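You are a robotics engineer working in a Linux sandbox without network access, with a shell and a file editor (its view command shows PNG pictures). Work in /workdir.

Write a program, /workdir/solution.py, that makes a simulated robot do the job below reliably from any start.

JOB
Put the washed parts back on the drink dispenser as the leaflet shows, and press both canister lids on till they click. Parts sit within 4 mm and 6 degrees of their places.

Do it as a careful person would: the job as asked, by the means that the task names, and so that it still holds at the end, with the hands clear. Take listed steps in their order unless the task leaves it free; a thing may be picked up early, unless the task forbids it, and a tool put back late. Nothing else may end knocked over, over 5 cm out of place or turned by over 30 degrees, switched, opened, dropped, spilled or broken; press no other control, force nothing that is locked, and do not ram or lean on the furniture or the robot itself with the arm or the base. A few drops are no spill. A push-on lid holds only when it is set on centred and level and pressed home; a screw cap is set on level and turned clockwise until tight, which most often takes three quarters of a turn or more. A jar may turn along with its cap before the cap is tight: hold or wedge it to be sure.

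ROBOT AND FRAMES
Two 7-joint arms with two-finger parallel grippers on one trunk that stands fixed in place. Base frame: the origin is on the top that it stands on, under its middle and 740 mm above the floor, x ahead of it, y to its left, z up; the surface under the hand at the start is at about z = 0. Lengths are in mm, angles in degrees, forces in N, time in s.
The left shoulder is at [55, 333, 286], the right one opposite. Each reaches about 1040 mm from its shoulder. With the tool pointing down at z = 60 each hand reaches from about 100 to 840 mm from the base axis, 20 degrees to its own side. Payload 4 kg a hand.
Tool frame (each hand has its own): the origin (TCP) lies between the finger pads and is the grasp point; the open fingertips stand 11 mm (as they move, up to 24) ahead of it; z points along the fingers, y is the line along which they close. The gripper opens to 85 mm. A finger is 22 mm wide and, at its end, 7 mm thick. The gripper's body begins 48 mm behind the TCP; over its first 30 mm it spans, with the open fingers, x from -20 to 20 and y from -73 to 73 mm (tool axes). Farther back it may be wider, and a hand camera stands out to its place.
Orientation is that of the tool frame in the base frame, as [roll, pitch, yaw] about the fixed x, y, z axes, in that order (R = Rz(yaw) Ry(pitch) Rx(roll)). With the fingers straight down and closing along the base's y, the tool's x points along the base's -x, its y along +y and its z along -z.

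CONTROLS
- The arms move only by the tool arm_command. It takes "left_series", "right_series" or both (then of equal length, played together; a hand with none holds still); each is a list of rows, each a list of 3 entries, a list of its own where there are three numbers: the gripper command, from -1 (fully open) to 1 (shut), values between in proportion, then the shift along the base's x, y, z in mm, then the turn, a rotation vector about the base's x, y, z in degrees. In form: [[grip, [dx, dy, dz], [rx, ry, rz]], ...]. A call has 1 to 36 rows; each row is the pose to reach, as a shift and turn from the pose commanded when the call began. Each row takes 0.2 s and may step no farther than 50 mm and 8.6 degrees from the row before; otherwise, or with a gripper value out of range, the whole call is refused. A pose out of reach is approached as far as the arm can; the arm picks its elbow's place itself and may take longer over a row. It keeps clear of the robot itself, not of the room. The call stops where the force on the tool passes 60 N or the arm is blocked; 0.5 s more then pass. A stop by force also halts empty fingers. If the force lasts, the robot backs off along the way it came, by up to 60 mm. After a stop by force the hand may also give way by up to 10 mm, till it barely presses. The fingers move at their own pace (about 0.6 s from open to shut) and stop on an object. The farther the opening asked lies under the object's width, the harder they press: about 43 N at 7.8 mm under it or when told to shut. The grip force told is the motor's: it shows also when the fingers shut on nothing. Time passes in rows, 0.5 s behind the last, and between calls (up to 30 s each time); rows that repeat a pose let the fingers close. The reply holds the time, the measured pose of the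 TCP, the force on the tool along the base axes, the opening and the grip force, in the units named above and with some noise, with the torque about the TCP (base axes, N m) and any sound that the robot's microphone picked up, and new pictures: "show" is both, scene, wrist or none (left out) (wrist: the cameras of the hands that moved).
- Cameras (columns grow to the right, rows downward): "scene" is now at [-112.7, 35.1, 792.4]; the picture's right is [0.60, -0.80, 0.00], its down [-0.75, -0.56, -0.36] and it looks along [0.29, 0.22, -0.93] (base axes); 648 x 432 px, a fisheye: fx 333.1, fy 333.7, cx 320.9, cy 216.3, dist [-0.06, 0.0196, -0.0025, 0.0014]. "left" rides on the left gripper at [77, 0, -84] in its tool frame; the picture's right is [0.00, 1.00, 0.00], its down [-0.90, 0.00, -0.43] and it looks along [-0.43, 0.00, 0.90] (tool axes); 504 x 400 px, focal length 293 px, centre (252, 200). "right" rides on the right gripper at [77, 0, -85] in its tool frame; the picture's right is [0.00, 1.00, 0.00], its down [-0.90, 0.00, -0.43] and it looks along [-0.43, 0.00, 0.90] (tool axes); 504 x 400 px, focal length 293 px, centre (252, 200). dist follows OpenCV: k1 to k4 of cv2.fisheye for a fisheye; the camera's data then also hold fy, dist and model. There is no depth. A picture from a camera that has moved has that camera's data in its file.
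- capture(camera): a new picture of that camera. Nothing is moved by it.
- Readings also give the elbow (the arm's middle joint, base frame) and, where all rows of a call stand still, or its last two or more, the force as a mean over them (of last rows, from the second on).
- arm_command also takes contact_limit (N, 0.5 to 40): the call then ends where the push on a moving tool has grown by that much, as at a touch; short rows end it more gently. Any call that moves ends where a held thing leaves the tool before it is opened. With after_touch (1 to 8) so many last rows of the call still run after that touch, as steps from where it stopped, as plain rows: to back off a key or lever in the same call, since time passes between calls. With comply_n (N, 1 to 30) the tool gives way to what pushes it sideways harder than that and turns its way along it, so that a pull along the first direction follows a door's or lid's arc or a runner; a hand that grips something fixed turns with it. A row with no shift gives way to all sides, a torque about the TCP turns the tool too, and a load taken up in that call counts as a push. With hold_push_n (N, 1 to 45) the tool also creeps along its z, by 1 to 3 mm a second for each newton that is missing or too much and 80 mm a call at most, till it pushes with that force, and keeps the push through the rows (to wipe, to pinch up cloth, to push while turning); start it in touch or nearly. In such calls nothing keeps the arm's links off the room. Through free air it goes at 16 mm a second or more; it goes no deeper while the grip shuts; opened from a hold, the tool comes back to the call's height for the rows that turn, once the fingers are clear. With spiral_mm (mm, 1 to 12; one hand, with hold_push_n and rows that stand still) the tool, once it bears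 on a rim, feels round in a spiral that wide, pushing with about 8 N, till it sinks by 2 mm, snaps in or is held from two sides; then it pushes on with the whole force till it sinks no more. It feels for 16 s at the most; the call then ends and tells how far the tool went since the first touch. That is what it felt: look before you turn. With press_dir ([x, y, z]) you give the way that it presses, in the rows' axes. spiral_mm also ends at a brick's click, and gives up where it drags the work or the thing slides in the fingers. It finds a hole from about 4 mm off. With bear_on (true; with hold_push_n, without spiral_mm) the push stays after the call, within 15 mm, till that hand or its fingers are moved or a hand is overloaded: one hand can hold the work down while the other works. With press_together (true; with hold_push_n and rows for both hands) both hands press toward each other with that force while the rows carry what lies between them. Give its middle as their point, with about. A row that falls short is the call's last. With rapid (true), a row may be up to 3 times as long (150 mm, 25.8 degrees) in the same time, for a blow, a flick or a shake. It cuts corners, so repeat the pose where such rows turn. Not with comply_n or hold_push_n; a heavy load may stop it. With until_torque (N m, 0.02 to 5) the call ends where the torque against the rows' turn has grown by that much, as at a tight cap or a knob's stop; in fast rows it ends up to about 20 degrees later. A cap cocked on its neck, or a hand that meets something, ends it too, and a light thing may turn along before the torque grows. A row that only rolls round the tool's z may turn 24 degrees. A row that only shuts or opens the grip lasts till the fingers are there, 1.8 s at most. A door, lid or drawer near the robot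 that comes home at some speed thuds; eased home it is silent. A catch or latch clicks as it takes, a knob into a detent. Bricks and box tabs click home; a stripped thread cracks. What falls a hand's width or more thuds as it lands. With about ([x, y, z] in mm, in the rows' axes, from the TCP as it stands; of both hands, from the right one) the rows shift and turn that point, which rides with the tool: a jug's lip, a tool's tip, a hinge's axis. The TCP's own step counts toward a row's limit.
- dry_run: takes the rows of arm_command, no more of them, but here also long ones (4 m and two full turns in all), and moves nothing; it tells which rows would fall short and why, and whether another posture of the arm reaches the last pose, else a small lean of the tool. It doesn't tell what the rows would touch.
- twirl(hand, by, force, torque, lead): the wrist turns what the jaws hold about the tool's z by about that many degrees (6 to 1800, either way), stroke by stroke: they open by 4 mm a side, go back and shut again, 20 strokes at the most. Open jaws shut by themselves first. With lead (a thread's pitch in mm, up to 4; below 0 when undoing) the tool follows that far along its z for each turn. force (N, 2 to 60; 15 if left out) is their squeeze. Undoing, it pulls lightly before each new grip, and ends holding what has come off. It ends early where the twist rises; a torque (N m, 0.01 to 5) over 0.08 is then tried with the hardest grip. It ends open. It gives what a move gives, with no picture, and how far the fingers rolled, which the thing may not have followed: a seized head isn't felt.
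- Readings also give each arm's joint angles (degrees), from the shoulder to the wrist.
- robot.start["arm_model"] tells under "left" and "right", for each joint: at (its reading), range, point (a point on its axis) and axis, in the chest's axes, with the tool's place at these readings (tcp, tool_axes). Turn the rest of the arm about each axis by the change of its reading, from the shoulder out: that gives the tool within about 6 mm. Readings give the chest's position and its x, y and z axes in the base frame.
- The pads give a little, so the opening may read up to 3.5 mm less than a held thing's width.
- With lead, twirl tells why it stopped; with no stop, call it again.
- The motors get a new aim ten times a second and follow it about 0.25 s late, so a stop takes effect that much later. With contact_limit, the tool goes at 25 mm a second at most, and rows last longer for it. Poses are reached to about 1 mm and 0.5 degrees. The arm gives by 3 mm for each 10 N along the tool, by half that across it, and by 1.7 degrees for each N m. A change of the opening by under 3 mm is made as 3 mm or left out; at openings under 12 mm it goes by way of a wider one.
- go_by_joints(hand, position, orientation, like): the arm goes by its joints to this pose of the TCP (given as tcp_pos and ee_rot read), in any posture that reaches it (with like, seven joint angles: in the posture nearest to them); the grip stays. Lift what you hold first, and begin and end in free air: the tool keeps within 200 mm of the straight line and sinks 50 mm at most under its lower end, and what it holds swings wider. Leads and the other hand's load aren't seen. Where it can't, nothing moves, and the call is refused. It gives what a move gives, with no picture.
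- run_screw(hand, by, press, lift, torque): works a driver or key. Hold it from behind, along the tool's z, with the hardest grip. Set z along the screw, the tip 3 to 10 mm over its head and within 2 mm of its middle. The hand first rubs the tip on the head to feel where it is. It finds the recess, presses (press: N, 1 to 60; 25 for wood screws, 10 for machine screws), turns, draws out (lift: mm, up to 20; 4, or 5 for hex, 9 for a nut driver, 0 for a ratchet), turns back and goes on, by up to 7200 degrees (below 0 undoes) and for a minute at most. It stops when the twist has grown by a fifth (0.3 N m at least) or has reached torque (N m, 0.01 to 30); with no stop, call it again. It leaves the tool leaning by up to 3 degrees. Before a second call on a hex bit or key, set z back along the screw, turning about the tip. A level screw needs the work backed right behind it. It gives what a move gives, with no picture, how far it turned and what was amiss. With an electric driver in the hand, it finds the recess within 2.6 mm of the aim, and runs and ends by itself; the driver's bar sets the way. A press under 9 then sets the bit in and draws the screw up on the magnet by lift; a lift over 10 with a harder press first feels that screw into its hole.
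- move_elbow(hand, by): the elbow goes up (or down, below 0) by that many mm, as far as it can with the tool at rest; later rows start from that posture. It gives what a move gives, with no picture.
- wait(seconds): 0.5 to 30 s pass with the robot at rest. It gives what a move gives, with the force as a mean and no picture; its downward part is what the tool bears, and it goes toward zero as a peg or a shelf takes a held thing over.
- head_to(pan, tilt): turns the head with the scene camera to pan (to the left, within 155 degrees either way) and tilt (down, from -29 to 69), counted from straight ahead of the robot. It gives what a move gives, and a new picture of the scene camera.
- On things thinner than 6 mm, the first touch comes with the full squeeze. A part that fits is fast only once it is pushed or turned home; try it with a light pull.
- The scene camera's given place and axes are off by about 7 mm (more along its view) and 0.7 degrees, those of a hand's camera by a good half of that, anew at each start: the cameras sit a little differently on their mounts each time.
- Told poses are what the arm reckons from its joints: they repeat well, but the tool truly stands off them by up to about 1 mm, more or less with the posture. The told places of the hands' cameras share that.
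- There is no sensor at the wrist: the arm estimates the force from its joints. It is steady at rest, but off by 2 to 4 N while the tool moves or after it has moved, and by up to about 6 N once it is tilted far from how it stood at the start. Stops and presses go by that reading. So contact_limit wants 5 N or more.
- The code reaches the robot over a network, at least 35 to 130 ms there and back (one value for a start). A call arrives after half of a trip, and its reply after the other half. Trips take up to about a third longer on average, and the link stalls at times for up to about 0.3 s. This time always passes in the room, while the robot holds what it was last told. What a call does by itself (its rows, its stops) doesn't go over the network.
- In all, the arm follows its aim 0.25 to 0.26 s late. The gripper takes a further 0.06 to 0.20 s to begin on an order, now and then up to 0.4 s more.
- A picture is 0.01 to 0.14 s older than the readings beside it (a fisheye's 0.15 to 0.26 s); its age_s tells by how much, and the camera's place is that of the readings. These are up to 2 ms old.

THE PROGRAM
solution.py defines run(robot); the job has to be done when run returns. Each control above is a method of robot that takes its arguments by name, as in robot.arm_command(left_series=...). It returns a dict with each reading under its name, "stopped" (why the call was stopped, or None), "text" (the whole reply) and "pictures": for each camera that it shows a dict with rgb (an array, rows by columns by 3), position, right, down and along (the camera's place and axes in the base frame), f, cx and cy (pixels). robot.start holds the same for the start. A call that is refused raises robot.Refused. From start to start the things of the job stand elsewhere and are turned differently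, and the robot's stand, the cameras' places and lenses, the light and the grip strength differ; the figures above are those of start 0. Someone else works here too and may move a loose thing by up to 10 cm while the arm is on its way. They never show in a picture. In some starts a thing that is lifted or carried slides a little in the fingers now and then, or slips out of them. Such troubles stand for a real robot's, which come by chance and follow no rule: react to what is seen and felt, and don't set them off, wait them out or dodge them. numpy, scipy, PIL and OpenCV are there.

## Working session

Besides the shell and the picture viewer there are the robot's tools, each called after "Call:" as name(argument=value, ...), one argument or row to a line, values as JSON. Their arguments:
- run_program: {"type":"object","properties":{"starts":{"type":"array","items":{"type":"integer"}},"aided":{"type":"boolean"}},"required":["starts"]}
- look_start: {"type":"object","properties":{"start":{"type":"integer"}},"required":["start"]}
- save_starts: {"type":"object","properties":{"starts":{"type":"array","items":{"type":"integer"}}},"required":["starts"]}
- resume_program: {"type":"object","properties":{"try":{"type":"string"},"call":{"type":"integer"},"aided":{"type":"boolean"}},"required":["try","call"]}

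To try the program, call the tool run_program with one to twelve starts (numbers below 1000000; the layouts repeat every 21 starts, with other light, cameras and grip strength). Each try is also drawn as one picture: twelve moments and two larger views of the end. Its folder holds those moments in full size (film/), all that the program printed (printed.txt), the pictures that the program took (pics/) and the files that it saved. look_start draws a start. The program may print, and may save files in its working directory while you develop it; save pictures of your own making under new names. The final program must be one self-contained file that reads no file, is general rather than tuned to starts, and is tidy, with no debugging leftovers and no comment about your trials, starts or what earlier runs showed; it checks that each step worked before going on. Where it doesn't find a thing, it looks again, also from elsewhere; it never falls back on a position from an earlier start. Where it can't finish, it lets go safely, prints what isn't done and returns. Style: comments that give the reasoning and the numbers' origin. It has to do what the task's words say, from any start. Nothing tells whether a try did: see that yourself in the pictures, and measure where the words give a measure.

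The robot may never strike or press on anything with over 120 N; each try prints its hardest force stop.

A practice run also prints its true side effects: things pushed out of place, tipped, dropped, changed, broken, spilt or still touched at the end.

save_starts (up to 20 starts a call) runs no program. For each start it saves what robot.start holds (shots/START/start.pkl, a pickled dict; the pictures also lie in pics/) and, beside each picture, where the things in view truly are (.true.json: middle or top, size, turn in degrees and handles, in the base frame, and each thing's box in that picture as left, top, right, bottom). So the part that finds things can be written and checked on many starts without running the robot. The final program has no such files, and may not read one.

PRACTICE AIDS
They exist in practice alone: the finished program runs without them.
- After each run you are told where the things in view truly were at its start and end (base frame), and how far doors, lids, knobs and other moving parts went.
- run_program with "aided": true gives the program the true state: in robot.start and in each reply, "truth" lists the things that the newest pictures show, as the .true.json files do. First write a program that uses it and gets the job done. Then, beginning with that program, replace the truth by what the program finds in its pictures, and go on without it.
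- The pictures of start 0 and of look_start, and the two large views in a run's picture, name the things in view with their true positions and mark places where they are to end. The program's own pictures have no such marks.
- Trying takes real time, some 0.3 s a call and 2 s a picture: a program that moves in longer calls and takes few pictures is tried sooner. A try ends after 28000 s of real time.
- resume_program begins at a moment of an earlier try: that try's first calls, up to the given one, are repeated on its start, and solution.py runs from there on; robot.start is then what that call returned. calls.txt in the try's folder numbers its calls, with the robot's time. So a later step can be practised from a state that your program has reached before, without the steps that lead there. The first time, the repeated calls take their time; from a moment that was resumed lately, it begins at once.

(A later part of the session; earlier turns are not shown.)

```bash
cd /workdir && cat src/h_job.py
```

```text
# ---------------------------------------------------------------------------------- the job

TOUCH = 8  # N: a stop at this push is clear of the arm's 2 to 4 N of force error, and harms nothing
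PRESSES = (32, 45)  # N: push fits go home under 6 to 30 N; 45 is the most that the arm will hold

# How a part may slide and pivot between the jaws, a little or a lot (tool frame), and sit amiss (its own frame).
TIPS = nudge([(x, 0, z, 0, turn, 0) for x in range(-3, 4) for z in range(-3, 9) for turn in range(-6, 7, 2)])
SWINGS = nudge([(x, 0, z, 0, turn, 0) for x in range(-8, 9, 2) for z in range(-6, 15, 2) for turn in range(-30, 31, 3)])
PERCHES = nudge([(x, y, z, a, b, 0) for x in range(-6, 7, 3) for y in range(-6, 7, 3) for z in range(3, 19, 3)
                 for a in range(-12, 13, 4) for b in range(-12, 13, 4)])
SLIDES = at(*np.mgrid[-4:5, -4:5].reshape(2, -1))  # rims are 3 wide, so a fit may catch on the wrong side of one
# Where to try a part that lands on a rim; the tightest seats have 1 mm of play to each side.
PECKS = [(0, 0), (0, 0), (1.5, 0), (-1.5, 0), (0, 1.5), (0, -1.5), (1.5, 1.5), (-1.5, -1.5), (1.5, -1.5), (-1.5, 1.5)]


class Job:
    """Takes the leaflet's steps one by one."""

    def __init__(self, robot):
        self.body = Body(robot)
        self.room, self.scout = self.body.room, Scout(self.body)

    def plan(self, things, goal, rise=30):
        plans = [self.room.transfer(hand, thing, goal, rise) for thing in things for hand in self.body.hands]
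        return min(filter(None, plans), key=lambda plan: plan.cost, default=None)

    def lose(self, thing):
        self.room.things.remove(thing)
        self.body.lost = thing

    def approach(self, hand, thing, way):
        """Goes down to a grasp, looking on the way whether the part still lies there; gives the way as it went."""
        body, kind, planned = self.body, thing.kind, thing.T
        others = [other for other in self.room.things if other is not thing]
        tools, freedom = np.array(way.tools), [1, 1, 0, 0, 0, 1] if thing.loose else [2] * 6
        for leg in (slice(0), slice(None, 1, -1), slice(1, None, -1)):  # at the top, 24 mm short, at the part
            if len(tools[leg]) and body.glide(hand, tools[leg], contact_limit=TOUCH):
                self.room.snags.append((hand, tools[0]))
                body.back_out(hand, tools)
                raise Trouble(f"the hand did not get down to the {kind.name}")
            view, top = body.look(hand), not len(tools[leg])
            if top and thing.loose:
                there = self.scout.refresh(view, thing) or view.support(thing, others)[1] < 0.3  # or out of view
                thing.T = kind.nearest_turn(thing.T, planned)
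                if self.room.gaps(hand, np.array(way.joints), [hand.width], without=thing)[:, 0].min() < 0:
                    raise Trouble(f"something has come to lie close to the {kind.name}")
            else:
                trial = Thing(kind, thing.T)
                fit([(trial, view)], {trial: freedom}, [5, 3, 2, 2, 1.5, 1.5], others)
                there = view.support(trial, others)[0] > 0.6 * kind.least
                print("   below", view.support(trial, others), difference(thing.T, trial.T))
                thing.T = trial.T if there else thing.T
            if not there:
                self.room.snags.append((hand, tools[0]))  # if the view was at fault, another grasp gives another
                if top or not thing.loose:
                    self.lose(thing)
            if not (there and near(planned, thing.T, 6, 6)):
                body.back_out(hand, tools)
                raise Trouble(f"the {kind.name} is not where it was")
            tools = begun_at(way, thing.T @ inv(planned) @ way.tools[0])
        return tools

    def take(self, plan):
        """Picks the part up and brings it out into free air."""
        body, hand, thing, grasp, way = self.body, plan.hand, plan.thing, plan.grasp, plan.take
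        body.travel(hand, way.joints[-1], way.joints)
        body.grip(hand, reaching(grasp.width)[1])
        tools = self.approach(hand, thing, way)
        body.grip(hand, 0)
        if not max(grasp.width - 4, 0.8) < hand.width < grasp.width + 3:
            body.grip(hand, reaching(grasp.width)[1])
            body.back_out(hand, tools)
            self.room.snags.append((hand, tools[0]))
            self.lose(thing)
            raise Trouble(f"the fingers did not close on the {thing.kind.name}")
        self.room.things.remove(thing)
        # The jaws centre the part and turn it square to them; what else the hand is off by stays.
        off = difference(np.eye(4), inv(hand.tool) @ tools[0]) * [1, 0, 1, 0, 1, 0]
        hand.load, hand.grasp, hand.grasped = Thing(thing.kind, nudge(off) @ inv(grasp.tool)), grasp, hand.width
        stopped = body.glide(hand, tools[1:])
        if stopped:
            raise Trouble(f"lifting the {thing.kind.name} {stopped}")

    def measure(self, hand, beneath=()):
        """One picture shows the held part and what it goes on, so that errors of the camera cancel."""
        view, load, tool = self.body.look(hand), hand.load, hand.tool
        part = Thing(load.kind, tool @ load.T)
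        things = self.room.things + [part]
        closing = load.T[1, :3] ** 2  # the jaws fix all but sliding between them and pivoting about their line
        held, slid, pivoted = ([*(shift - (shift - 0.5) * closing), *(pivot * closing + 0.05)]
                               for shift, pivot in ((0.5, 0), (1, 0), (2, 2)))
        contact = at(z=fingertip(hand.width) - 5)
        sunk = shifted(part.T, np.arange(2, 13)[:, None] * [0, 0, -1])
        tipped, swung = (tool @ contact @ moves @ inv(hand.grasp.tool @ contact) for moves in (TIPS, SWINGS))
        # A pivot can always be bent to fit a little better, so it needs a clear lead, or a knock to explain it.
        surprises = [(sunk, slid, 0.03), (tipped, pivoted, 0.11), (swung, pivoted, 0.03 if hand.knocked else 0.16)]
        locate(view, part, things, held, surprises)
        load.T, hand.knocked = inv(tool) @ part.T, False
        self.register(view, beneath, things)

    def register(self, view, beneath, things):
        """Measures the dispenser, and then what sits on it; each camera places them a little differently."""
        freedom = [1, 1, 0, 0, 0, 0.3]
        for thing in beneath:
            before, whole = thing.T, thing is self.room.dispenser
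            locate(view, thing, things, freedom, [(before @ SLIDES, freedom, 0.08 if whole else 0.2)])
            if view.evidence(thing, things) < 50:  # a sliver that shows past the load would only mislead
                thing.T = before
            elif whole:
                for other in things:
                    if other.seat is not None and other is not thing:
                        other.T = thing.T @ inv(before) @ other.T

    def lower(self, hand, way, goal, beneath, stages):
        """Brings the load down a way, measuring it again at some heights; tells whether it arrived."""
        body, start = self.body, hand.load.T

        def aim(height=0):
            return shifted(hand.load.kind.nearest_turn(goal(), way.tools[0] @ start) @ inv(hand.load.T), (0, 0, height))

        def aligned(height):
            for _ in range(3):
                self.measure(hand, beneath)
                if not near(aim(), way.tools[0], 8, 5):  # the way was not planned for this
                    return False
                if near(hand.tool, aim(height), 0.7, 0.5):
                    break
                body.glide(hand, [aim(height)] * 2, contact_limit=TOUCH)
            return True

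        self.measure(hand, beneath)
        if not near(aim(), way.tools[0], 8, 5):
            return False
        path = [T for T in begun_at(way, aim())[::-1] if T[2, 3] > aim(stages[0])[2, 3]]
        for height in stages:
            hand.knocked = bool(body.glide(hand, path + [aim(height)], contact_limit=TOUCH))
            if hand.knocked or not aligned(height):
                return False
            path = []
        # Where the part lands on a rim, it is lifted and tried again a little to each side.
        for count, (x, y) in enumerate(PECKS):
            aside = goal()[:3, :3] @ (x, y, 0)
            if count:
                body.glide(hand, [shifted(hand.tool, (0, 0, 4)), shifted(aim(hand.tool[2, 3] + 4 - aim()[2, 3]), aside)])
            body.glide(hand, [shifted(aim(-3), aside)], step=3, contact_limit=TOUCH)
            self.measure(hand, beneath)
            print(hand.load.kind.name, "peck", x, y, "short", difference(aim(), hand.tool))
            if not near(aim(), way.tools[0], 8, 5):
                return False
            if hand.tool[2, 3] - aim()[2, 3] < 2.5:
                return True
        return False

    def deliver(self, hand, way, goal, beneath=(), stages=(20,)):
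        """Sets the load down at a goal and lets go. If it shifts in the jaws, the way there is planned anew."""
        body, kind = self.body, hand.load.kind
        for _ in range(3):
            body.travel(hand, way.joints[-1], way.joints)
            if self.lower(hand, way, goal, beneath, stages):
                thing, hand.load = Thing(kind, hand.tool @ hand.load.T), None
                self.room.things.append(thing)
                body.grip(hand, parting(hand.grasped)[1])
                body.glide(hand, begun_at(way, hand.tool)[1:])
                return thing
            self.room.snags.append((hand, way.tools[0]))
            body.back_out(hand, np.array(way.tools))
            way = self.room.way_to(hand, goal(), stages[0])
            if way is None:
                break
        raise Trouble(f"the {kind.name} could not be set down")

    def set_aside(self, hand):
        """Frees a hand by setting its load down on the counter."""
        for place in self.room.free_places(hand.load.kind, hand.tool[:3, 3])[:200]:
            way = self.room.way_to(hand, place, 30)
            if way:
                self.deliver(hand, way, lambda: place).T = place
                return
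        raise Trouble(f"there is no place for the {hand.load.kind.name}")

    def relay(self, thing, goal):
        """Moves a part that no single grasp brings to its goal to a place from which one does."""
        kind, found = thing.kind, []
        self.room.things.remove(thing)
        for place in self.room.free_places(kind, (thing.T[:3, 3] + goal[:3, 3]) / 2):
            second = self.plan([Thing(kind, place)], goal, kind.stages[0])
            first = second and self.plan([thing], place)
            if first:
                found.append((first.cost + second.cost, first, place))
                if len(found) == 6:
                    break
        self.room.things.append(thing)
        if not found:
            self.room.close = TIGHT
            raise Trouble(f"no grasp takes the {kind.name} to its place")
        _, plan, place = min(found, key=lambda item: item[0])
        self.take(plan)
        self.deliver(plan.hand, plan.put, lambda: place).T = place

    def preview(self, plan, things):
        """Measures what a part will go on with the empty hand, from where it will bring the part."""
        self.body.grip(plan.hand, parting(plan.grasp.width)[1])
        self.body.travel(plan.hand, plan.put.joints[-1])
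        self.register(self.body.look(plan.hand), things, self.room.things)

    def fit_in(self, plan, seat, again):
        """Takes a part to its seat, which is measured on what the part rests on."""
        kind, clicks = plan.thing.kind, self.body.clicks
        beneath = [self.room.dispenser]
        beneath += [thing for thing in self.room.things if thing.kind in RESTS_ON.get(kind, ())
                    and thing.seat is not None and abs(thing.seat[0, 3] - seat[0, 3]) < 50]
        base = beneath[-1]
        if (kind is PAN or again) and plan.thing.loose:
            self.preview(plan, beneath)
        self.take(plan)
        watched = beneath[:-1] if kind in (PAN, GRID) else beneath  # these two hide what they go on
        thing = self.deliver(plan.hand, plan.put, lambda: base.T @ inv(base.seat) @ seat, watched, kind.stages)
        self.inspect(plan.hand, thing, seat)
        if kind is LID:
            self.press(plan.hand, thing, clicks)
        thing.seat = seat

    def inspect(self, hand, thing, seat):
        """Looks whether a part that was let go has sunk into its seat."""
        view, D, kind = self.body.look(hand), self.room.dispenser, thing.kind
        yaw = yaw_of(D.T if len(kind.turns) > 4 else kind.nearest_turn(thing.T, D.T))
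        thing.T = at(*thing.T[:2, 3], seat[2, 3], yaw)
        locate(view, thing, self.room.things, [2, 2, 0, 0, 0, 2], [(thing.T @ PERCHES, [2] * 6, 0.1)])
        settle(thing, [view], self.room.things)
        raised = (apply(thing.T, kind.shape.hull) - kind.shape.hull)[:, 2].max() - seat[2, 3]
        print("   sits", difference(seat, inv(D.T) @ thing.T), round(view.support(thing, self.room.things)[0], 2), raised)
        if raised > 4 or not near(D.T @ seat, thing.T, 6, 5):  # the lowest rim that it can be caught on is 6 high
            raise Trouble(f"the {kind.name} does not sit in its place")
        thing.T = at(*thing.T[:2, 3], seat[2, 3], yaw_of(thing.T))

    def press(self, hand, lid, clicks):
        """Presses the lid's middle with the shut fingertips, till more than `clicks` clicks have been heard."""
        body, gate, R = self.body, hand.tool, hand.tool[:3, :3]
        body.grip(hand, 0)
        corner = R @ [11 * -np.sign(R[2, 0]) * (abs(R[2, 0]) > 0.1), 0, fingertip(0)]  # the lowest, if it leans
        touch = pose(R, apply(lid.T, np.array([0, 0, 19]))[0] - corner)
        body.glide(hand, [shifted(touch, (0, 0, 15)), shifted(touch, (0, 0, 1))], contact_limit=TOUCH)
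        for force in PRESSES:
            body.rows(hand, [hand.tool] * 12, hold_push_n=force, press_dir=[0, 0, -1])
            print("pressed", hand.force, body.clicks - clicks)
            if body.clicks > clicks:
                break
        body.rows(hand, [shifted(hand.tool, (0, 0, z)) for z in (20, 35)])  # the arm gave by up to 14 mm
        body.glide(hand, [gate])
        if body.clicks == clicks:
            raise Trouble("the lid did not click")

    def free_hands(self):
        for hand in self.body.hands:
            self.body.rise(hand)
            if hand.load:
                self.set_aside(hand)

    def step(self, kind, seat):
        """One step of the leaflet; tells whether it is done. After any trouble, it goes on from what is then known."""
        self.room.close = CLOSE
        for attempt in range(12):
            try:
                self.free_hands()
                if self.body.lost:
                    lost, self.body.lost = self.body.lost, None
                    self.scout.recover(lost)
                things = [thing for thing in self.room.things if thing.kind is kind and thing.seat is None]
                if not things:
                    self.scout.survey()
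                    if kind in self.scout.missing(self.room.things):
                        print(f"the {kind.name} is not to be seen")
                        return False
                    continue
                things = [thing for thing in things if not thing.loose] or things  # one that lies amiss comes first
                goal = self.room.dispenser.T @ seat
                plan = self.plan(things, goal, kind.stages[0])
                if plan:
                    self.fit_in(plan, seat, attempt > 0)
                    return True
                self.relay(min(things, key=lambda thing: norm(thing.T[:3, 3] - goal[:3, 3])), goal)
            except (Trouble, self.body.robot.Refused) as trouble:
                print(trouble)
        return False

    def stand_back(self):
        """Ends with both hands empty and away from the dispenser."""
        body = self.body
        with suppress(Trouble, body.robot.Refused):
            self.free_hands()
        for hand in body.hands:
            with suppress(Trouble, body.robot.Refused):
                if hand.load:  # no place was found for it: it is lowered till something bears it
                    body.glide(hand, [shifted(hand.tool, (0, 0, -hand.tool[2, 3]))], contact_limit=TOUCH)
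                    hand.load = None
                    body.grip(hand, parting(hand.grasped)[1])
                    body.glide(hand, [shifted(hand.tool, (0, 0, 80))])
                if self.room.dispenser and norm((hand.tool - self.room.dispenser.T)[:2, 3]) < 220:
                    spots = body.parking(hand, 50)
                    apart = norm((hand.arm.forward(spots)[0] - self.room.dispenser.T)[:, :2, 3], axis=1)
                    body.park(hand, spots[apart > 220])


def run(robot):
    job, steps = Job(robot), list(STEPS)
    try:
        job.scout.find_all()
        while steps and job.step(*steps[0]):
            steps.pop(0)
    except (Trouble, robot.Refused) as trouble:
        print(trouble)
    job.stand_back()
    print("Not done: " + ", ".join(kind.name for kind, _ in steps) if steps else "All parts are in place.")
```

```bash
cd /workdir && cat src/a_geom.py src/b_parts.py
```

```text
"""Puts the washed parts back on the drink dispenser, in the order of its leaflet.

Every part has a small solid model. The models are found in the pictures by their edges, they keep
the arms clear of the room, and they are measured again in the hand just before a part is set down.
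Lengths are in mm, angles in degrees, forces in N; poses are 4 x 4 matrices.
"""
import itertools
import re
from collections import namedtuple
from contextlib import suppress

import cv2
import numpy as np
from numpy.linalg import inv, norm
from scipy.sparse.csgraph import dijkstra
from scipy.spatial.transform import Rotation


class Trouble(Exception):
    """A step did not work out; the caller may look again and retry."""


# ---------------------------------------------------------------------------------- geometry

def rot(axis, degrees):
    """Rotation matrices about x, y or z (axis 0, 1, 2), for one angle or an array of them."""
    angle = np.radians(degrees)
    i, j = (axis + 1) % 3, (axis + 2) % 3
    R = np.zeros(np.shape(angle) + (3, 3))
    R[..., axis, axis] = 1
    R[..., i, i] = R[..., j, j] = np.cos(angle)
    R[..., j, i] = np.sin(angle)
    R[..., i, j] = -np.sin(angle)
    return R


def pose(R, p=(0, 0, 0)):
    R, p = np.asarray(R, float), np.asarray(p, float)
    T = np.zeros(np.broadcast_shapes(R.shape[:-2], p.shape[:-1]) + (4, 4))
    T[..., :3, :3], T[..., :3, 3], T[..., 3, 3] = R, p, 1
    return T


def at(x=0, y=0, z=0, yaw=0):
    return pose(rot(2, yaw), np.stack(np.broadcast_arrays(x, y, z), -1))


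def shifted(T, by):
    return pose(T[..., :3, :3], T[..., :3, 3] + by)


def apply(T, points):
    return points @ np.swapaxes(T[..., :3, :3], -1, -2) + T[..., None, :3, 3]


def nudge(six):
    """The pose for a shift and a rotation vector."""
    six = np.asarray(six, float)
    return pose(Rotation.from_rotvec(six[..., 3:], degrees=True).as_matrix(), six[..., :3])


def difference(A, B):
    """Shift and rotation vector that lead from pose A to pose B, in the axes they are given in."""
    turn = Rotation.from_matrix(B[:3, :3] @ A[:3, :3].T).as_rotvec(degrees=True)
    return np.r_[B[:3, 3] - A[:3, 3], turn]


def near(A, B, shift, turn):
    off = difference(A, B)
    return norm(off[:3]) < shift and norm(off[3:]) < turn


def yaw_of(T):
    return np.degrees(np.arctan2(T[1, 0], T[0, 0]))


def outline_distance(outline, xy):
    """Signed distance to a circle (x, y, radius) or a rectangle (x, y, width, depth)."""
    dx, dy = xy[..., 0] - outline[0], xy[..., 1] - outline[1]
    if len(outline) == 3:
        return np.hypot(dx, dy) - outline[2]
    return corner_distance(np.abs(dx) - outline[2] / 2, np.abs(dy) - outline[3] / 2)


def corner_distance(a, b):
    """Signed distance to the overlap of two regions at right angles, from the distances to each."""
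    return np.hypot(np.maximum(a, 0), np.maximum(b, 0)) + np.minimum(np.maximum(a, b), 0)


Prism = namedtuple("Prism", "bottom top outline holes rounding", defaults=((), 0))


class Shape:
    """A solid made of upright prisms; these may have holes, and their outer edges may be rounded."""

    def __init__(self, *prisms, step=4.0):
        self.prisms = [Prism(z0, z1, np.array(outline, float), [np.array(hole, float) for hole in holes], rounding)
                       for z0, z1, outline, holes, rounding in itertools.starmap(Prism, prisms)]
        self.step = step
        runs = [run for z0, z1, outline, holes, rounding in self.prisms for curve in (outline, *holes)
                for run in self._edge_runs(curve, z0, z1, rounding * (curve is outline))]
        points, tangents, rounding = (np.concatenate(part) for part in zip(*runs))
        # A true edge has solid in one or three of the four quadrants round it; seams have two or four.
        u = np.where(np.abs(tangents[:, 2:]) > 0.5, [1.0, 0, 0], [0, 0, 1.0])
        quadrants = np.array([(a * u, b * np.cross(tangents, u)) for a in (-1, 1) for b in (-1, 1)])
        solid = self.distance(points + 0.2 * quadrants.sum(1)) < 0
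        true = solid.sum(0) % 2 == 1
        self.points, self.tangents = points[true], tangents[true]
        self.rounding = (rounding * (solid.sum(0) == 1))[true, None]
        self.faces = -quadrants[solid.argmax(0), :, np.arange(len(points))][true]  # outward normals
        low, high = self.points.min(0), self.points.max(0)
        self.middle, self.half = (low + high) / 2, (high - low) / 2
        # A thinned set of the edge points stands for the part in collision checks.
        self.hull = self.points[np.unique(np.round(self.points / 16), axis=0, return_index=True)[1]]

    def _spread(self, length, trim=0, least=1):
        """Even shares of a length, with its ends left out."""
        count = max(least, round(length / self.step))
        return (trim + (np.arange(count) + 0.5) / count * (length - 2 * trim)) / length

    def _edge_runs(self, curve, z0, z1, rounding):
        if len(curve) == 3:
            turn = rot(2, 360 * self._spread(2 * np.pi * curve[2], least=10))
            return [(turn[..., 0] * curve[2] + [*curve[:2], z], turn[..., 1], np.full(len(turn), rounding))
                    for z in (z0, z1)]
        corners = curve[:2] + np.array([[-1, -1], [1, -1], [1, 1], [-1, 1]]) * curve[2:] / 2
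        runs = []
        for a, b in zip(corners, np.roll(corners, 1, 0)):
            for start, end in (((*a, z0), (*b, z0)), ((*a, z1), (*b, z1)), ((*a, z0), (*a, z1))):
                way = np.subtract(end, start)
                along = self._spread(norm(way), min(rounding, norm(way) / 2))[:, None]
                runs.append((start + along * way, np.ones_like(along) * way / norm(way), np.full(len(along), rounding)))
        return runs

    def distance(self, points):
        nearest = np.inf
        for z0, z1, outline, holes, _ in self.prisms:
            flat = outline_distance(outline, points)
            for hole in holes:
                flat = np.maximum(flat, -outline_distance(hole, points))
            rise = np.abs(points[..., 2] - (z0 + z1) / 2) - (z1 - z0) / 2
            nearest = np.minimum(nearest, corner_distance(flat, rise))
        return nearest

    def hides(self, points, eye, grow=-0.12):
        """Whether the solid, grown by a margin, lies between each point and the eye."""
        ray = eye - points
        ray[np.abs(ray) < 1e-9] = 1e-9
        hidden = np.zeros(len(points), bool)
        for z0, z1, outline, holes, _ in self.prisms:
            a, b = (z0 - grow - points[:, 2]) / ray[:, 2], (z1 + grow - points[:, 2]) / ray[:, 2]
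            enter, leave = np.maximum(np.minimum(a, b), 0), np.minimum(np.maximum(a, b), 1)
            p, d = points[:, :2] - outline[:2], ray[:, :2]
            if len(outline) == 3:
                square = (d * d).sum(1)
                mid = -(p * d).sum(1) / square
                half = np.sqrt(np.maximum(mid ** 2 - ((p * p).sum(1) - (outline[2] + grow) ** 2) / square, 0))
                enter, leave = np.maximum(enter, mid - half), np.minimum(leave, mid + half)
            else:
                a, b = (-outline[2:] / 2 - grow - p) / d, (outline[2:] / 2 + grow - p) / d
                enter = np.maximum(enter, np.minimum(a, b).max(1))
                leave = np.minimum(leave, np.maximum(a, b).min(1))
            hit = np.flatnonzero(leave > enter)
            for hole in holes:
                ends = points[hit] + np.stack([enter[hit], leave[hit]])[..., None] * ray[hit]
                hit = hit[outline_distance(hole, ends).max(0) > -grow]
            hidden[hit] = True
        return hidden

    def edges(self, eye):
        """Points and tangents of the edges, and of the outlines of round sides, that show from the eye.

        A rounded edge shows where the line of sight grazes it. Seen from the front it is only a soft
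        change of shade, so its tangents are made short, which makes them count for less.
        """
        facing = (self.faces * (eye - self.points)[:, None]).sum(2)
        soft = (facing > 0).all(1, keepdims=True)
        normal = (np.where(soft, 1, np.abs(facing[:, ::-1]) + 1e-9)[..., None] * self.faces).sum(1)
        inward = self.rounding * (normal / norm(normal, axis=1, keepdims=True) - self.faces.sum(1))
        points, tangents = [self.points], [self.tangents / (1 + soft * self.rounding)]
        for z0, z1, outline, _, rounding in self.prisms:
            if len(outline) == 3:
                dx, dy = eye[:2] - outline[:2]
                z = z0 + self._spread(z1 - z0, rounding) * (z1 - z0)
                for side in (-1, 1):
                    angle = np.arctan2(dy, dx) + side * np.arccos(outline[2] / max(outline[2], np.hypot(dx, dy)))
                    xy = outline[:2] + outline[2] * np.array([np.cos(angle), np.sin(angle)])
                    points.append(np.c_[np.tile(xy, (len(z), 1)), z])
                    tangents.append(np.tile([0, 0, 1.0], (len(z), 1)))
        points, tangents = np.concatenate(points), np.concatenate(tangents)
        shown = ~self.hides(points, eye)
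        points[:len(inward)] += inward
        return points[shown], tangents[shown]


# ---------------------------------------------------------------------------------- the gripper and the parts

OPEN = 85.0
HALF_TURN, ANY_TURN = (0, 180), range(0, 360, 15)  # the turns that leave a part looking the same
DOWN = np.diag([-1.0, 1, -1])  # the tool with its fingers straight down, closing along y


def fingertip(width):
    """How far the fingertips stand ahead of the TCP: they ride on 57.5 mm links, 11 ahead when open."""
    return np.sqrt(57.5 ** 2 - (width / 2 - 5.7) ** 2) - 33


def hand_balls(width):
    """Balls (x, y, z, radius) that fill the hand, in the tool frame, at an opening."""
    tip, half = fingertip(width), width / 2
    crank = np.radians(46 * (1 - width / OPEN))  # the linkage's outer crank swings 46 degrees in all
    knuckle = np.array([30.6 + 32 * np.cos(crank - 0.19), -83.5 + 32 * np.sin(crank - 0.19)])
    elbow = np.array([half + 22, tip - 51])
    finger = [(x, half + 3.5, tip - 3.5, 3.5) for x in (-8, 0, 8)]
    finger += [(x, half + r, tip - back, r) for back, r, xs in
               ((12, 6.5, (-5, 5)), (22, 9, (-3, 3)), (34, 12.5, (0,)), (47, 11, (-9, 9))) for x in xs]
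    finger += [(x, *(elbow + share * (knuckle - elbow)), 11) for share in (0, 0.6, 1) for x in (-9, 9)]
    finger += [(0, 24, -70, 23)]
    half_body = [(x, 11, z, 8) for x in (-44, 72, 95) for z in (-90, -112)]  # cable block, camera
    half_body += [(59, 31, -152, 22)]  # sensor housing
    axis = [(0, 0, z, 42) for z in (-105, -140, -175, -210, -245, -280)] + [(55, 0, -152, 22), (50, 0, -110, 14)]
    one_side = np.array(finger + half_body, float)
    return np.concatenate([one_side, one_side * [1, -1, 1, 1], axis])


def reaching(width):
    """Openings on the way to a grasp: shut on the part, and with 8 mm to spare on each side."""
    return [width, max(width + 16, 22)]


def parting(width):
    """Openings at a seat: shut on the part, and just free of it (the jaws take no opening under 12)."""
    return [width, max(width + 6, 14)]


Grasp = namedtuple("Grasp", "tool width cost")


def grasps(spots, yaws, low, width, cost=0, tilts=(0, -12, 12, -24, 24, -36, 36, -48, 48)):
    """Grasps in a part's frame, with the fingertips no lower than `low`.

    The hand may lean about its closing line; the pads (22 wide) then move over so that their lower
    corner still covers the spot. Upright grasps near the middle cost least.
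    """
    found = []
    for (x, y), yaw, tilt in itertools.product(spots, yaws, tilts):
        R = rot(2, yaw) @ DOWN @ rot(1, tilt)
        tip = np.array([x + 11 * R[0, 2], y + 11 * R[1, 2], low + 11 * abs(R[2, 0])])
        along = abs(rot(2, yaw)[:2, 0] @ (x, y))
        found.append(Grasp(pose(R, tip - R[:, 2] * fingertip(width)), width, cost + abs(tilt) / 2 + along / 3))
    return found


class Kind:
    """What is known of a sort of thing: its solid, its colour, how it may be turned, and how it is taken."""

    def __init__(self, name, shape, colour=None, least=0.4, turns=(0,), takes=(), stages=(), sides=(), mistakes=()):
        self.name, self.shape, self.colour, self.least, self.stages = name, shape, colour, least, stages
        self.mistakes = mistakes  # moves that leave most of its edges where they were
        self.turns = at(yaw=np.array(turns))
        # Yaws to try in a search: close enough that no edge is more than 3 mm from one of them.
        step = np.degrees(6 / norm(shape.half[:2]))
        self.yaws = [0] if turns is ANY_TURN else np.arange(0, 360 / len(turns), max(step, 3))
        # The ways in which it may come to rest after a fall: upright, or on one of some sides.
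        self.rests = [pose(R, (0, 0, -(shape.points @ R[2]).min())) for R in (np.eye(3), *sides)]
        self.takes = [grasp for grasp in takes if self.clears(grasp)]

    def nearest_turn(self, goal, T):
        """Of the poses in which the part looks as it does at `goal`, the one nearest to pose T."""
        return min(goal @ self.turns, key=lambda turned: norm(difference(T, turned)[3:]))

    def clears(self, grasp):
        balls = hand_balls(reaching(grasp.width)[1])
        return (self.shape.distance(apply(grasp.tool, balls[:, :3])) - balls[:, 3]).min() > 1


def mirrored(*prisms):
    """The prisms, and their mirror images in x."""
    return [Prism(z0, z1, (side * outline[0], *outline[1:]), [(side * x, *rest) for x, *rest in holes], rounding)
            for z0, z1, outline, holes, rounding in itertools.starmap(Prism, prisms) for side in (-1, 1)]


# Colours, as the range of lightness, redness and blueness (logarithms, against the counter's).
PALE = np.array([(-0.8, -0.14, -0.17), (0.7, 0.16, 0.22)])
DARK = np.array([(-2.0, -0.15, -0.15), (-0.45, 0.13, 0.25)])
BLUE = np.array([(-1.5, -1.2, 0.1), (0.3, -0.22, 0.8)])
BROWN = np.array([(-2.8, 0.12, -0.4), (-0.5, 0.7, 0)])
YELLOW = np.array([(-1.5, 0.1, -1.8), (0.2, 0.55, -0.42)])

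# Sizes were measured on the parts' visible edges. Each frame has its origin under the middle of the
# part, and the axes that the part has on the dispenser: x to the right, y to the back. `stages` are the
# heights over its seat at which a part is about to enter something narrow, and is measured again.
DISPENSER = Kind("dispenser", Shape(
    (0, 12, (0, -1, 216, 216), (), 2.5), (12, 18, (0, -105, 174, 4), (), 0.8), (12, 165, (0, 55, 216, 104), (), 4),
    *mirrored((165, 173, (45, 55.5, 67, 93), [(45, 55.5, 61, 87)], 0.6), (12, 125, (98, -30.5, 20, 67), (), 1.5),
              (125, 139, (98, -32.5, 2.3))), step=6))
PAN = Kind("drip pan", Shape(
    (0, 2.5, (0, 0, 172.6, 102), (), 2.5), (2.5, 24, (0, 0, 172.6, 102), [(0, 0, 167.6, 97)], 1.3),
    *mirrored((5, 15.3, (81, 0, 5.6, 97))), step=5), DARK, 0.42, HALF_TURN,
    grasps([(x, -49.7) for x in (0, -20, 20, -40, 40, -58, 58)], HALF_TURN, 8, 2.5)
    + grasps([(82, 0)], (90, -90), 6, 8, 30), (120, 12))
GRID = Kind("cup grid", Shape(
    (0, 4.8, (0, 0, 162, 91.6), [(11.15 * k, 0, 5.6, 80) for k in np.arange(-6.5, 7)]),
    (4.8, 21, (0, 0, 12, 36), (), 2.5), step=7), PALE, 0.45, HALF_TURN,
    grasps([(0, y) for y in (0, -2, 2, -3.5, 3.5, -5, 5, -7, 7, -10, 10)], (90,), 8, 12), (14,), mistakes=[at(11.15), at(-11.15)])
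BRIDGE = Kind("bowl bridge", Shape(
    (0, 8, (0, 0, 216, 56), [(x, 0, r) for x, r in ((-45, 19.4), (45, 19.4), (-98, 3.5), (98, 3.5))], 0.8),
    (8, 26, (0, 0, 12, 36), (), 2)), PALE, 0.34, HALF_TURN,
    grasps([(0, y) for y in (0, -7, 7)], (90,), 11, 12), (20,))
FUNNEL = Kind("mixing funnel", Shape(
    (0, 20.3, (0, 0, 17), [(0, 0, 12.9)], 1), (20.3, 27, (0, 0, 27), [(0, 0, 12.9)], 3),
    (27, 46, (0, 0, 27), [(0, 0, 24)]), step=3), PALE, 0.3, ANY_TURN,
    grasps([(0, 0)], (0,), 29, 54) + grasps([(0, 0)], (0,), 36, 54, 3), (25,), [rot(0, 90)])
HOOD = Kind("steam hood", Shape(
    (0, 7.6, (0, 0, 23), [(0, 0, 13)]), (7.6, 18, (0, 0, 27), [(0, 0, 13)]), (19.6, 20, (0, 0, 25.2), [(0, 0, 13)]),
    step=3), BLUE, 0.4, ANY_TURN,
    grasps([(0, 0)], (0,), 9, 54), (13,))
ROTOR = Kind("powder rotor", Shape(
    (0, 4.5, (0, 0, 21)), (4.5, 72.3, (0, 0, 6), (), 0.6), (18.2, 39.7, (0, 0, 40, 3), (), 0.9),
    (18.2, 39.7, (0, 0, 3, 40), (), 0.9), step=3), PALE, 0.27, range(0, 360, 90),
    grasps([(0, 0)], (0,), 52, 12) + grasps([(0, 0)], (-15, 15), 52, 12, 4), (90, 17),
    [rot(0, 100.5) @ rot(2, 45)])
CANISTER = Shape(
    (0, 5, (0, 0, 58, 84), (), 0.6), (5, 90, (0, 0, 58, 84), [(0, 0, 52, 78)], 0.6),
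    (15, 30, (0, -69, 20, 54), (), 2), (5, 17, (0, 0, 2)))
CANISTER_TAKES = (grasps([(0, y) for y in (-3, -20, 15)], (90, -90), 66, 58)
                  + grasps([(0, -40.5), (0, 40.5)], HALF_TURN, 68, 3, 25))
COCOA, MALT = (Kind(name, CANISTER, colour, 0.35, (0,), CANISTER_TAKES, (13,),
                    [rot(1, 90), rot(1, -90), rot(0, -90)], [at(yaw=180)])
               for name, colour in (("cocoa canister", BROWN), ("malt canister", YELLOW)))
LID = Kind("canister lid", Shape(
    (0, 7, (0, 0, 50, 76)), (7, 18.8, (0, 0, 58, 84), (), 3), step=3), DARK, 0.48, HALF_TURN,
    grasps([(0, y) for y in (0, -15, 15)], (90,), 9, 58), (12,))
# An A3 sheet that leans back on an easel; the solid's own z is the sheet's normal.
LEAFLET = Kind("leaflet", Shape((-3, 0, (0, 0, 420, 297)), step=10))
EASEL = pose(rot(0, 63), (0, -28.5, 132.5))

# The leaflet's steps: each part with its seat in the dispenser's frame.
STEPS = [(PAN, at(0, -50, 12)), (GRID, at(0, -50, 27.5)), (BRIDGE, at(0, -32.5, 125)),
         (FUNNEL, at(-45, -32.5, 113)), (FUNNEL, at(45, -32.5, 113)),
         (HOOD, at(-45, -32.5, 151)), (HOOD, at(45, -32.5, 151)),
         (COCOA, at(-45, 55.5, 165)), (MALT, at(45, 55.5, 165)),
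         (ROTOR, at(-45, 55.5, 170)), (ROTOR, at(45, 55.5, 170)),
         (LID, at(-45, 55.5, 248)), (LID, at(45, 55.5, 248))]
RESTS_ON = {GRID: [PAN], FUNNEL: [BRIDGE], HOOD: [FUNNEL], ROTOR: [COCOA, MALT], LID: [COCOA, MALT]}


class Thing:
    """One object: its kind and its pose (in the base frame, or in the tool frame while a hand holds it)."""

    def __init__(self, kind, T, seat=None):
        self.kind, self.shape, self.T = kind, kind.shape, T
        self.seat = seat  # its pose in the dispenser's frame, once it has been put there

    @property
    def loose(self):
        """Whether it stands upright on the counter."""
        return self.T[2, 3] < 1 and self.T[2, 2] > 0.9999

    def overlaps(self, other):
        return any(a.shape.distance(apply(inv(a.T) @ b.T, b.shape.hull)).min() < 2
                   for a, b in ((self, other), (other, self)))


def pads(width, tool):
    """The two finger pads as a thing."""
    tip = fingertip(width)
    boxes = [(tip - 37.5, tip - 2, (0, side * (width + 7) / 2, 22, 7)) for side in (-1, 1)]
    return Thing(Kind("pads", Shape(*boxes, step=2)), tool)
```

```bash
cd /workdir && cat src/c_arm.py src/d_vision.py
```

```text
# ---------------------------------------------------------------------------------- the robot's body

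def row_of_balls(start, end, radius, count):
    centres = np.linspace(start, end, count)
    return np.c_[centres, np.full(count, radius)]


# The head's post: its foot, the flat bar on that, the leaning rod, and the head itself.
HEAD_POST = np.concatenate([
    row_of_balls((0, 0, 10), (0, 0, 70), 54, 3), row_of_balls((-110, 0, 115), (50, 0, 115), 34, 6),
    row_of_balls((0, 0, 130), (-160, 0, 790), 30, 20), [(-160, 0, 800, 110)]])


class Arm:
    """Closed-form kinematics of one seven-joint arm, with its sizes taken from the robot's own model."""

    def __init__(self, start, side):
        model = start["arm_model"][side]
        points = np.array(model["point"] + [model["tcp"]]) + start["chest position"]
        axes = np.array(model["axis"])
        for i, angle in enumerate(model["at"]):  # turn every joint back to zero: the arm then stands upright
            R = Rotation.from_rotvec(-axes[i] / norm(axes[i]) * angle, degrees=True).as_matrix()
            points[i + 1:] = (points[i + 1:] - points[i]) @ R.T + points[i]
            axes[i + 1:] = axes[i + 1:] @ R.T
        self.sign = np.sign(axes[:, 1] + axes[:, 2])
        self.shoulder = np.array([*points[0, :2], points[1, 2]])
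        self.offsets = np.diff(points[[0, 2, 6], 1])
        self.lengths = np.diff(points[[1, 3, 5, 7], 2])
        self.low, self.high = np.array(model["range"]).T
        self.column = row_of_balls(self.shoulder * [1, 1, 0], self.shoulder, 46, 30)

    def forward(self, q):
        """The tool's pose, and balls that fill the links from the shoulder (first 10) to the wrist."""
        t = np.moveaxis(np.asarray(q) * self.sign, -1, 0)
        upper = rot(2, t[0]) @ rot(1, t[1])
        fore = upper @ rot(2, t[2]) @ rot(1, t[3])
        wrist_joint = fore @ rot(2, t[4])
        R = wrist_joint @ rot(1, t[5]) @ rot(2, t[6] + 180)
        elbow = self.shoulder + upper @ [0, self.offsets[0], self.lengths[0]]
        wrist = elbow + fore @ [0, self.offsets[1], self.lengths[1]]
        centres = [self.shoulder + k * upper[..., 1] for k in (-20, 20)]
        centres += [self.shoulder + k * (elbow - self.shoulder) for k in np.arange(1, 9) / 9]
        centres += [elbow + k * fore[..., 1] for k in (-20, 20)]
        centres += [elbow + k * (wrist - elbow) for k in np.arange(1, 6) / 6]
        centres += [wrist + k * wrist_joint[..., 1] for k in (-14, 14)]
        return pose(R, wrist + R[..., 2] * self.lengths[2]), np.stack(centres, -2)

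    LINK_RADII = np.array([45] * 2 + [48] * 2 + [52] * 6 + [50] * 7 + [42] * 2, float)

    def inverse(self, T, swivel):
        """Joint angles for tool poses, with the third joint (the elbow's swivel) given; NaN out of reach."""
        (a, b), (L1, L2, L3) = self.offsets, self.lengths
        d = T[..., :3, 3] - T[..., :3, 2] * L3 - self.shoulder
        t3 = np.radians(swivel * self.sign[2]) + 0 * d[..., 0]
        c3, s3 = np.cos(t3), np.sin(t3)
        A, B = 2 * L1 * L2, 2 * a * L2 * s3
        C = (d ** 2).sum(-1) - a * a - b * b - L1 * L1 - L2 * L2 - 2 * a * b * c3
        with np.errstate(invalid="ignore"):
            t4 = np.arctan2(B, A) + np.arccos(C / np.hypot(A, B))
            vx, vy = L2 * np.sin(t4) * c3 - b * s3, a + L2 * np.sin(t4) * s3 + b * c3
            out = np.sqrt(d[..., 0] ** 2 + d[..., 1] ** 2 - vy ** 2)
        t1 = np.arctan2(d[..., 1], d[..., 0]) - np.arctan2(vy, out)
        t2 = np.arctan2(out, d[..., 2]) - np.arctan2(vx, L1 + L2 * np.cos(t4))
        t = list(np.degrees([t1, t2, t3, t4]))
        M = np.swapaxes(rot(2, t[0]) @ rot(1, t[1]) @ rot(2, t[2]) @ rot(1, t[3]), -1, -2) @ T[..., :3, :3]
        k = np.where(M[..., 0, 2] >= 0, 1, -1)  # of the wrist's two solutions, the one with less twist
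        t += list(np.degrees([np.arctan2(k * M[..., 1, 2], k * M[..., 0, 2]),
                              k * np.arccos(np.clip(M[..., 2, 2], -1, 1)),
                              np.arctan2(k * M[..., 2, 1], -k * M[..., 2, 0]) - np.pi]))
        return (np.stack(t, -1) * self.sign + 180) % 360 - 180

    def spare(self, q):
        """Degrees left to the nearest joint limit; the arm falls short once its elbow is within 20 of straight."""
        left = np.minimum(q - self.low, self.high - q).min(-1)
        return np.nan_to_num(np.minimum(left, q[..., 3] - 20), nan=-99)


# ---------------------------------------------------------------------------------- seeing

def sample(image, pixels):
    """The image's values at pixel places given in a 2-D array of them; zero outside the image."""
    return cv2.remap(image, np.ascontiguousarray(pixels, np.float32), None, cv2.INTER_LINEAR)


def blur(image, sigma):
    return cv2.GaussianBlur(image, (0, 0), sigma)


class Mount:
    """How a camera truly sits, as a pose in the frame that the robot tells for it."""

    def __init__(self):
        self.T = np.eye(4)


def told_pose(picture):
    axes = np.array([picture["right"], picture["down"], picture["along"]]).T
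    return pose(Rotation.from_matrix(axes).as_matrix(), picture["position"])


class View:
    """One picture, with its camera and what of the robot may stand in front: balls, and the finger pads."""

    def __init__(self, picture, told, mount, balls, fingers=()):
        self.told, self.mount, self.dist = told, mount, picture.get("dist")
        self.focal = np.array([picture["f"], picture.get("fy") or picture["f"]])
        self.centre = np.array([picture["cx"], picture["cy"]]) - 0.5
        self.balls = balls[norm(balls[:, :3] - self.told[:3, 3], axis=1) > balls[:, 3] + 32]  # not its own housing
        self.fingers = fingers
        # The square root evens out edges in light and in shade.
        rgb = picture["rgb"].astype(np.float32)
        self.tone = np.sqrt(blur(rgb, 0.7) / np.float32(np.percentile(rgb, 90) + 1) + 0.02)
        # Edge directions as (cos, sin) of the doubled angle, about 1 long on any clear edge. Slow
        # ramps, as at shadows, are taken out first; the camera's grain sets what counts as clear.
        gx, gy = cv2.Sobel(self.tone, -1, 1, 0, scale=1 / 8), cv2.Sobel(self.tone, -1, 0, 1, scale=1 / 8)
        xx, xy, yy = (blur((a * b).sum(2), 0.6) for a, b in ((gx, gx), (gx, gy), (gy, gy)))
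        self.grain = float(np.sqrt(np.percentile(xx + yy, 35)))
        crisp = np.maximum((gx * (gx - blur(gx, 3)) + gy * (gy - blur(gy, 3))).sum(2), 0)
        strongest = cv2.dilate(crisp, np.ones((5, 5))) + (3 * self.grain + 0.004) ** 2
        strength = np.sqrt(crisp / strongest) * crisp / (crisp + (2 * self.grain) ** 2)
        self.lines = np.dstack([xx - yy, 2 * xy]) * (strength / (xx + yy + 1e-9))[..., None]
        # Colour, free of the camera's cast: the bulk of any picture is the grey counter.
        log = np.log(blur(rgb, 1.0) + 4)
        light = log[log[..., 1] > np.percentile(log[..., 1], 40)]
        self.colour = log - np.median(light, 0)

    @property
    def camera(self):
        return self.told @ self.mount.T

    @property
    def eye(self):
        return self.camera[:3, 3]

    def lens(self, points):
        """Pixels of points given in the camera's frame."""
        if self.dist is None:
            return points[..., :2] / np.maximum(points[..., 2:], 1) * self.focal + self.centre
        aside = norm(points[..., :2], axis=-1, keepdims=True) + 1e-9
        angle = np.arctan2(aside, points[..., 2:])
        angle = angle * np.polyval([*self.dist[::-1], 1], angle ** 2)
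        return points[..., :2] / aside * angle * self.focal + self.centre

    def project(self, points):
        return self.lens(apply(inv(self.camera), points))

    def shows(self, points, margin=0.5):
        """Which points lie in the picture, and not behind the robot."""
        shown = (np.abs(self.project(points) - self.centre) < self.centre - 4).all(-1)
        ray, to_ball = points[shown] - self.eye, self.balls[:, :3] - self.eye
        length = norm(ray, axis=1, keepdims=True)
        along = (ray / length) @ to_ball.T
        reach = self.balls[:, 3] + margin
        behind = ((to_ball ** 2).sum(1) - along ** 2 < reach ** 2) & (along > 0) & (along < length + self.balls[:, 3])
        shown[shown] = ~behind.any(1)
        return shown

    def trace(self, T, points, tangents):
        """Pixels, normals and pixels per mm along the edge, for edge points of a thing at pose T."""
        local = inv(self.camera) @ T
        pixels = self.lens(apply(local, points))
        along = self.lens(apply(local, points + tangents)) - pixels
        scale = norm(along, axis=-1) + 1e-9
        return pixels, along[..., ::-1] * [1, -1] / scale[..., None], scale

    def edges(self, thing, others=()):
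        """The thing's edge points and tangents that this picture can show, and their share of all."""
        points, tangents = thing.shape.edges(apply(inv(thing.T), self.eye)[0])
        world = apply(thing.T, points)
        shown = self.shows(world)
        for other in (*others, *self.fingers):
            if other is not thing and shown.any():
                into = inv(other.T)
                shown[shown] = ~other.shape.hides(apply(into, world[shown]), apply(into, self.eye)[0], 0.5)
        return points[shown], tangents[shown], shown.mean()

    def match(self, pixels, normals, tolerance):
        """How far along each normal the best edge lies, preferring near ones, and how clear it is."""
        reach = int(2.5 * tolerance + 2)
        offsets = np.arange(-reach, reach + 0.1, 0.5)
        across = pixels[:, None] + offsets[:, None] * normals[:, None]
        profile = sum(sample(self.tone, across + k * normals[:, None, ::-1] * [1, -1]) for k in (-1.5, 0, 1.5)) / 3
        slope = norm(profile[:, 2:] - profile[:, :-2], axis=2)
        before, here, after = slope[:, :-2], slope[:, 1:-1], slope[:, 2:]
        clear = here ** 2 / (here ** 2 + (3 * self.grain + 0.012) ** 2)
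        worth = clear * (here >= after) * (here > before) * np.exp(-0.5 * (offsets[2:-2] / tolerance) ** 2)
        best = np.arange(len(pixels)), worth.argmax(1)
        fine = 0.25 * (before[best] - after[best]) / np.minimum(before[best] - 2 * here[best] + after[best], -1e-6)
        return offsets[2:-2][best[1]] + np.clip(fine, -0.25, 0.25), clear[best] * (worth[best] > 0.01)

    def agreement(self, thing, others):
        """For each bit of edge that can show: how well the picture bears it out (up to 1), and its pixels."""
        points, tangents, share = self.edges(thing, others)
        if len(points) < 12:
            return np.zeros(1), np.ones(1), 0
        pixels, normals, scale = self.trace(thing.T, points, tangents)
        return (sample(self.lines, pixels[None])[0] * doubled(normals)).sum(1), scale * thing.shape.step, share

    def support(self, thing, others=()):
        """How well the picture bears the thing's edges out on average, and what share of them it could show."""
        agreement, lengths, share = self.agreement(thing, others)
        return np.average(agreement, weights=lengths), share

    def evidence(self, thing, others=()):
        """The pixels of edge that are borne out, less what a fit finds by chance."""
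        agreement, lengths, _ = self.agreement(thing, others)
        return (agreement - 0.15) @ lengths

    def has_colour(self, thing, others=()):
        """Whether the picture has the colour of the thing's kind just inside its edges."""
        inside = 0.8 * self.edges(thing, others)[0] + 0.2 * thing.shape.middle
        red, green, blue = sample(self.colour, self.project(apply(thing.T, inside))[None])[0].T
        tint = np.median([green, red - green, blue - green], axis=1)
        return (thing.kind.colour[0] < tint).all() and (tint < thing.kind.colour[1]).all()


def doubled(normals):
    x, y = normals[..., 0], normals[..., 1]
    return np.stack([x * x - y * y, 2 * x * y], -1)


def fit(sights, freedom, tolerances, others=()):
    """Moves things and mounts till the models' edges lie on the pictures' (Gauss-Newton).

    sights: pairs of a thing and a view. freedom: for each body that may move, how far it is likely to
    be off, as three shifts and three turns in its own frame. tolerances: pixels, one for each round.
    """
    if not sights:
        return
    bodies = list(freedom)
    starts = [body.T for body in bodies]
    stiffness = 1 / (np.concatenate([freedom[body] for body in bodies]) + 1e-3) ** 2
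    x = np.zeros(len(stiffness))
    for turn, tolerance in enumerate(tolerances):
        if turn % 3 == 0:
            shown = [view.edges(thing, others) for thing, view in sights]
        H, g = np.diag(stiffness), -stiffness * x
        for (thing, view), (points, tangents, _) in zip(sights, shown):
            if len(points) < 8:
                continue
            pixels, normals, scale = view.trace(thing.T, points, tangents)
            gap, weight = view.match(pixels, normals, tolerance)
            weight = weight / (1 + (2 * gap / tolerance) ** 2) * np.minimum(scale * thing.shape.step / 10, 1)
            local = inv(view.camera) @ thing.T
            seen = apply(local, points)
            rate = np.stack([((view.lens(seen + step) - pixels) * normals).sum(1) for step in np.eye(3) / 10], 1) * 10
            J = np.zeros((len(points), len(x)))
            for body, lever, push in ((thing, points, rate @ local[:3, :3]), (view.mount, seen, -rate)):
                if body in freedom:
                    i = 6 * bodies.index(body)
                    J[:, i:i + 6] = np.c_[push, np.radians(np.cross(lever, push))]
            H += J.T @ (J * weight[:, None])
            g += J.T @ (weight * gap)
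        x += np.linalg.solve(H, g)
        for body, start, six in zip(bodies, starts, x.reshape(-1, 6)):
            body.T = start @ nudge(six)


def settle(thing, views, others):
    """Takes one of the poses that a thing is easily mistaken for, if the pictures clearly speak for it."""
    others = [other for other in others if other is not thing]
    for T in [thing.T @ mistake for mistake in thing.kind.mistakes]:
        rival = Thing(thing.kind, T)
        fit([(rival, view) for view in views], {rival: [2, 2, 0, 0, 0, 1]}, [3, 2, 1.5], others)
        if sum(view.evidence(rival, others) - view.evidence(thing, others) for view in views) > 10:
            thing.T = rival.T


def locate(view, thing, others, freedom, surprises):
    """Fits a thing where it is expected, unless the picture clearly speaks for one of some surprises.

    surprises: triples of the poses to try, the freedom to fit them with, and the support they must gain.
    """
    points, tangents, _ = view.edges(thing, others)
    _, normals, scale = view.trace(thing.T, points, tangents)
    lines, trials = blur(view.lines, 2.5), [(thing.T, freedom, 0)]
    for poses, loose, handicap in surprises if len(points) > 12 else ():
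        pixels = view.project(apply(poses, points))
        scores = (sample(lines, pixels) * doubled(normals)).sum(2) @ scale
        for _ in range(min(4, len(poses) // 4)):  # the best few that look different
            best = scores.argmax()
            trials.append((poses[best], loose, handicap))
            scores[norm(pixels - pixels[best], axis=2).mean(1) < 4] = -np.inf
    results = []
    for T, loose, handicap in trials:
        thing.T = T
        fit([(thing, view)], {thing: loose}, [5, 3, 2, 2, 1.5, 1.5], others)
        results.append((view.support(thing, others)[0] - handicap, thing.T))
    thing.T = max(results, key=lambda result: result[0])[1]


def candidates(view, shape, rest, yaws, centre, reach, cell, count):
    """The likeliest poses of a shape that rests in a given way, within a square on the counter.

    A level slice of the room looks the same wherever a thing stands in it. So the picture's edge
    directions are laid out on a grid for each height, and each edge point of the model, at each yaw,
    adds one shifted window of these grids to the score of all places at once.
    """
    half = int(reach / cell)
    rim = int(norm(np.abs(shape.middle) + shape.half) / cell) + int(norm(rest[:2, 3]) / cell) + 2
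    ticks = np.arange(-half - rim, half + rim + 1) * cell
    grid = np.stack(np.meshgrid(centre[0] + ticks, centre[1] + ticks, [0], indexing="ij"), -1)[:, :, 0]
    spread = max(0.6, 0.6 * cell * view.focal[0] / norm(view.eye - [*centre, 0]))
    lines, slices, scores = blur(view.lines, spread), {}, []
    for yaw in yaws:
        T = at(*centre, 0, yaw) @ rest
        points, tangents = shape.edges(apply(inv(T), view.eye)[0])
        points, tangents = (part[::len(points) // 120 + 1] for part in (points, tangents))
        _, normals, scale = view.trace(T, points, tangents)
        cells = np.round((apply(T, points) - [*centre, 0]) / cell).astype(int) + [rim, rim, 0]
        score = np.zeros((2 * half + 1, 2 * half + 1), np.float32)
        for (i, j, level), weights in zip(cells, doubled(normals) * scale[:, None] / scale.sum()):
            if level not in slices:
                slices[level] = cv2.split(sample(lines, view.project(grid + [0, 0, level * cell])))
            for layer, weight in zip(slices[level], weights):
                cv2.scaleAdd(layer[i:i + len(score), j:j + len(score)], weight, score, score)
        scores.append(score)
    best = np.max(scores, 0)
    peaks = np.argwhere(best == cv2.dilate(best, np.ones((7, 7))))
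    peaks = peaks[np.argsort(-best[tuple(peaks.T)])[:count]]
    return [(best[i, j], at(*grid[i + rim, j + rim], yaws[np.argmax([s[i, j] for s in scores])]) @ rest)
            for i, j in peaks]
```

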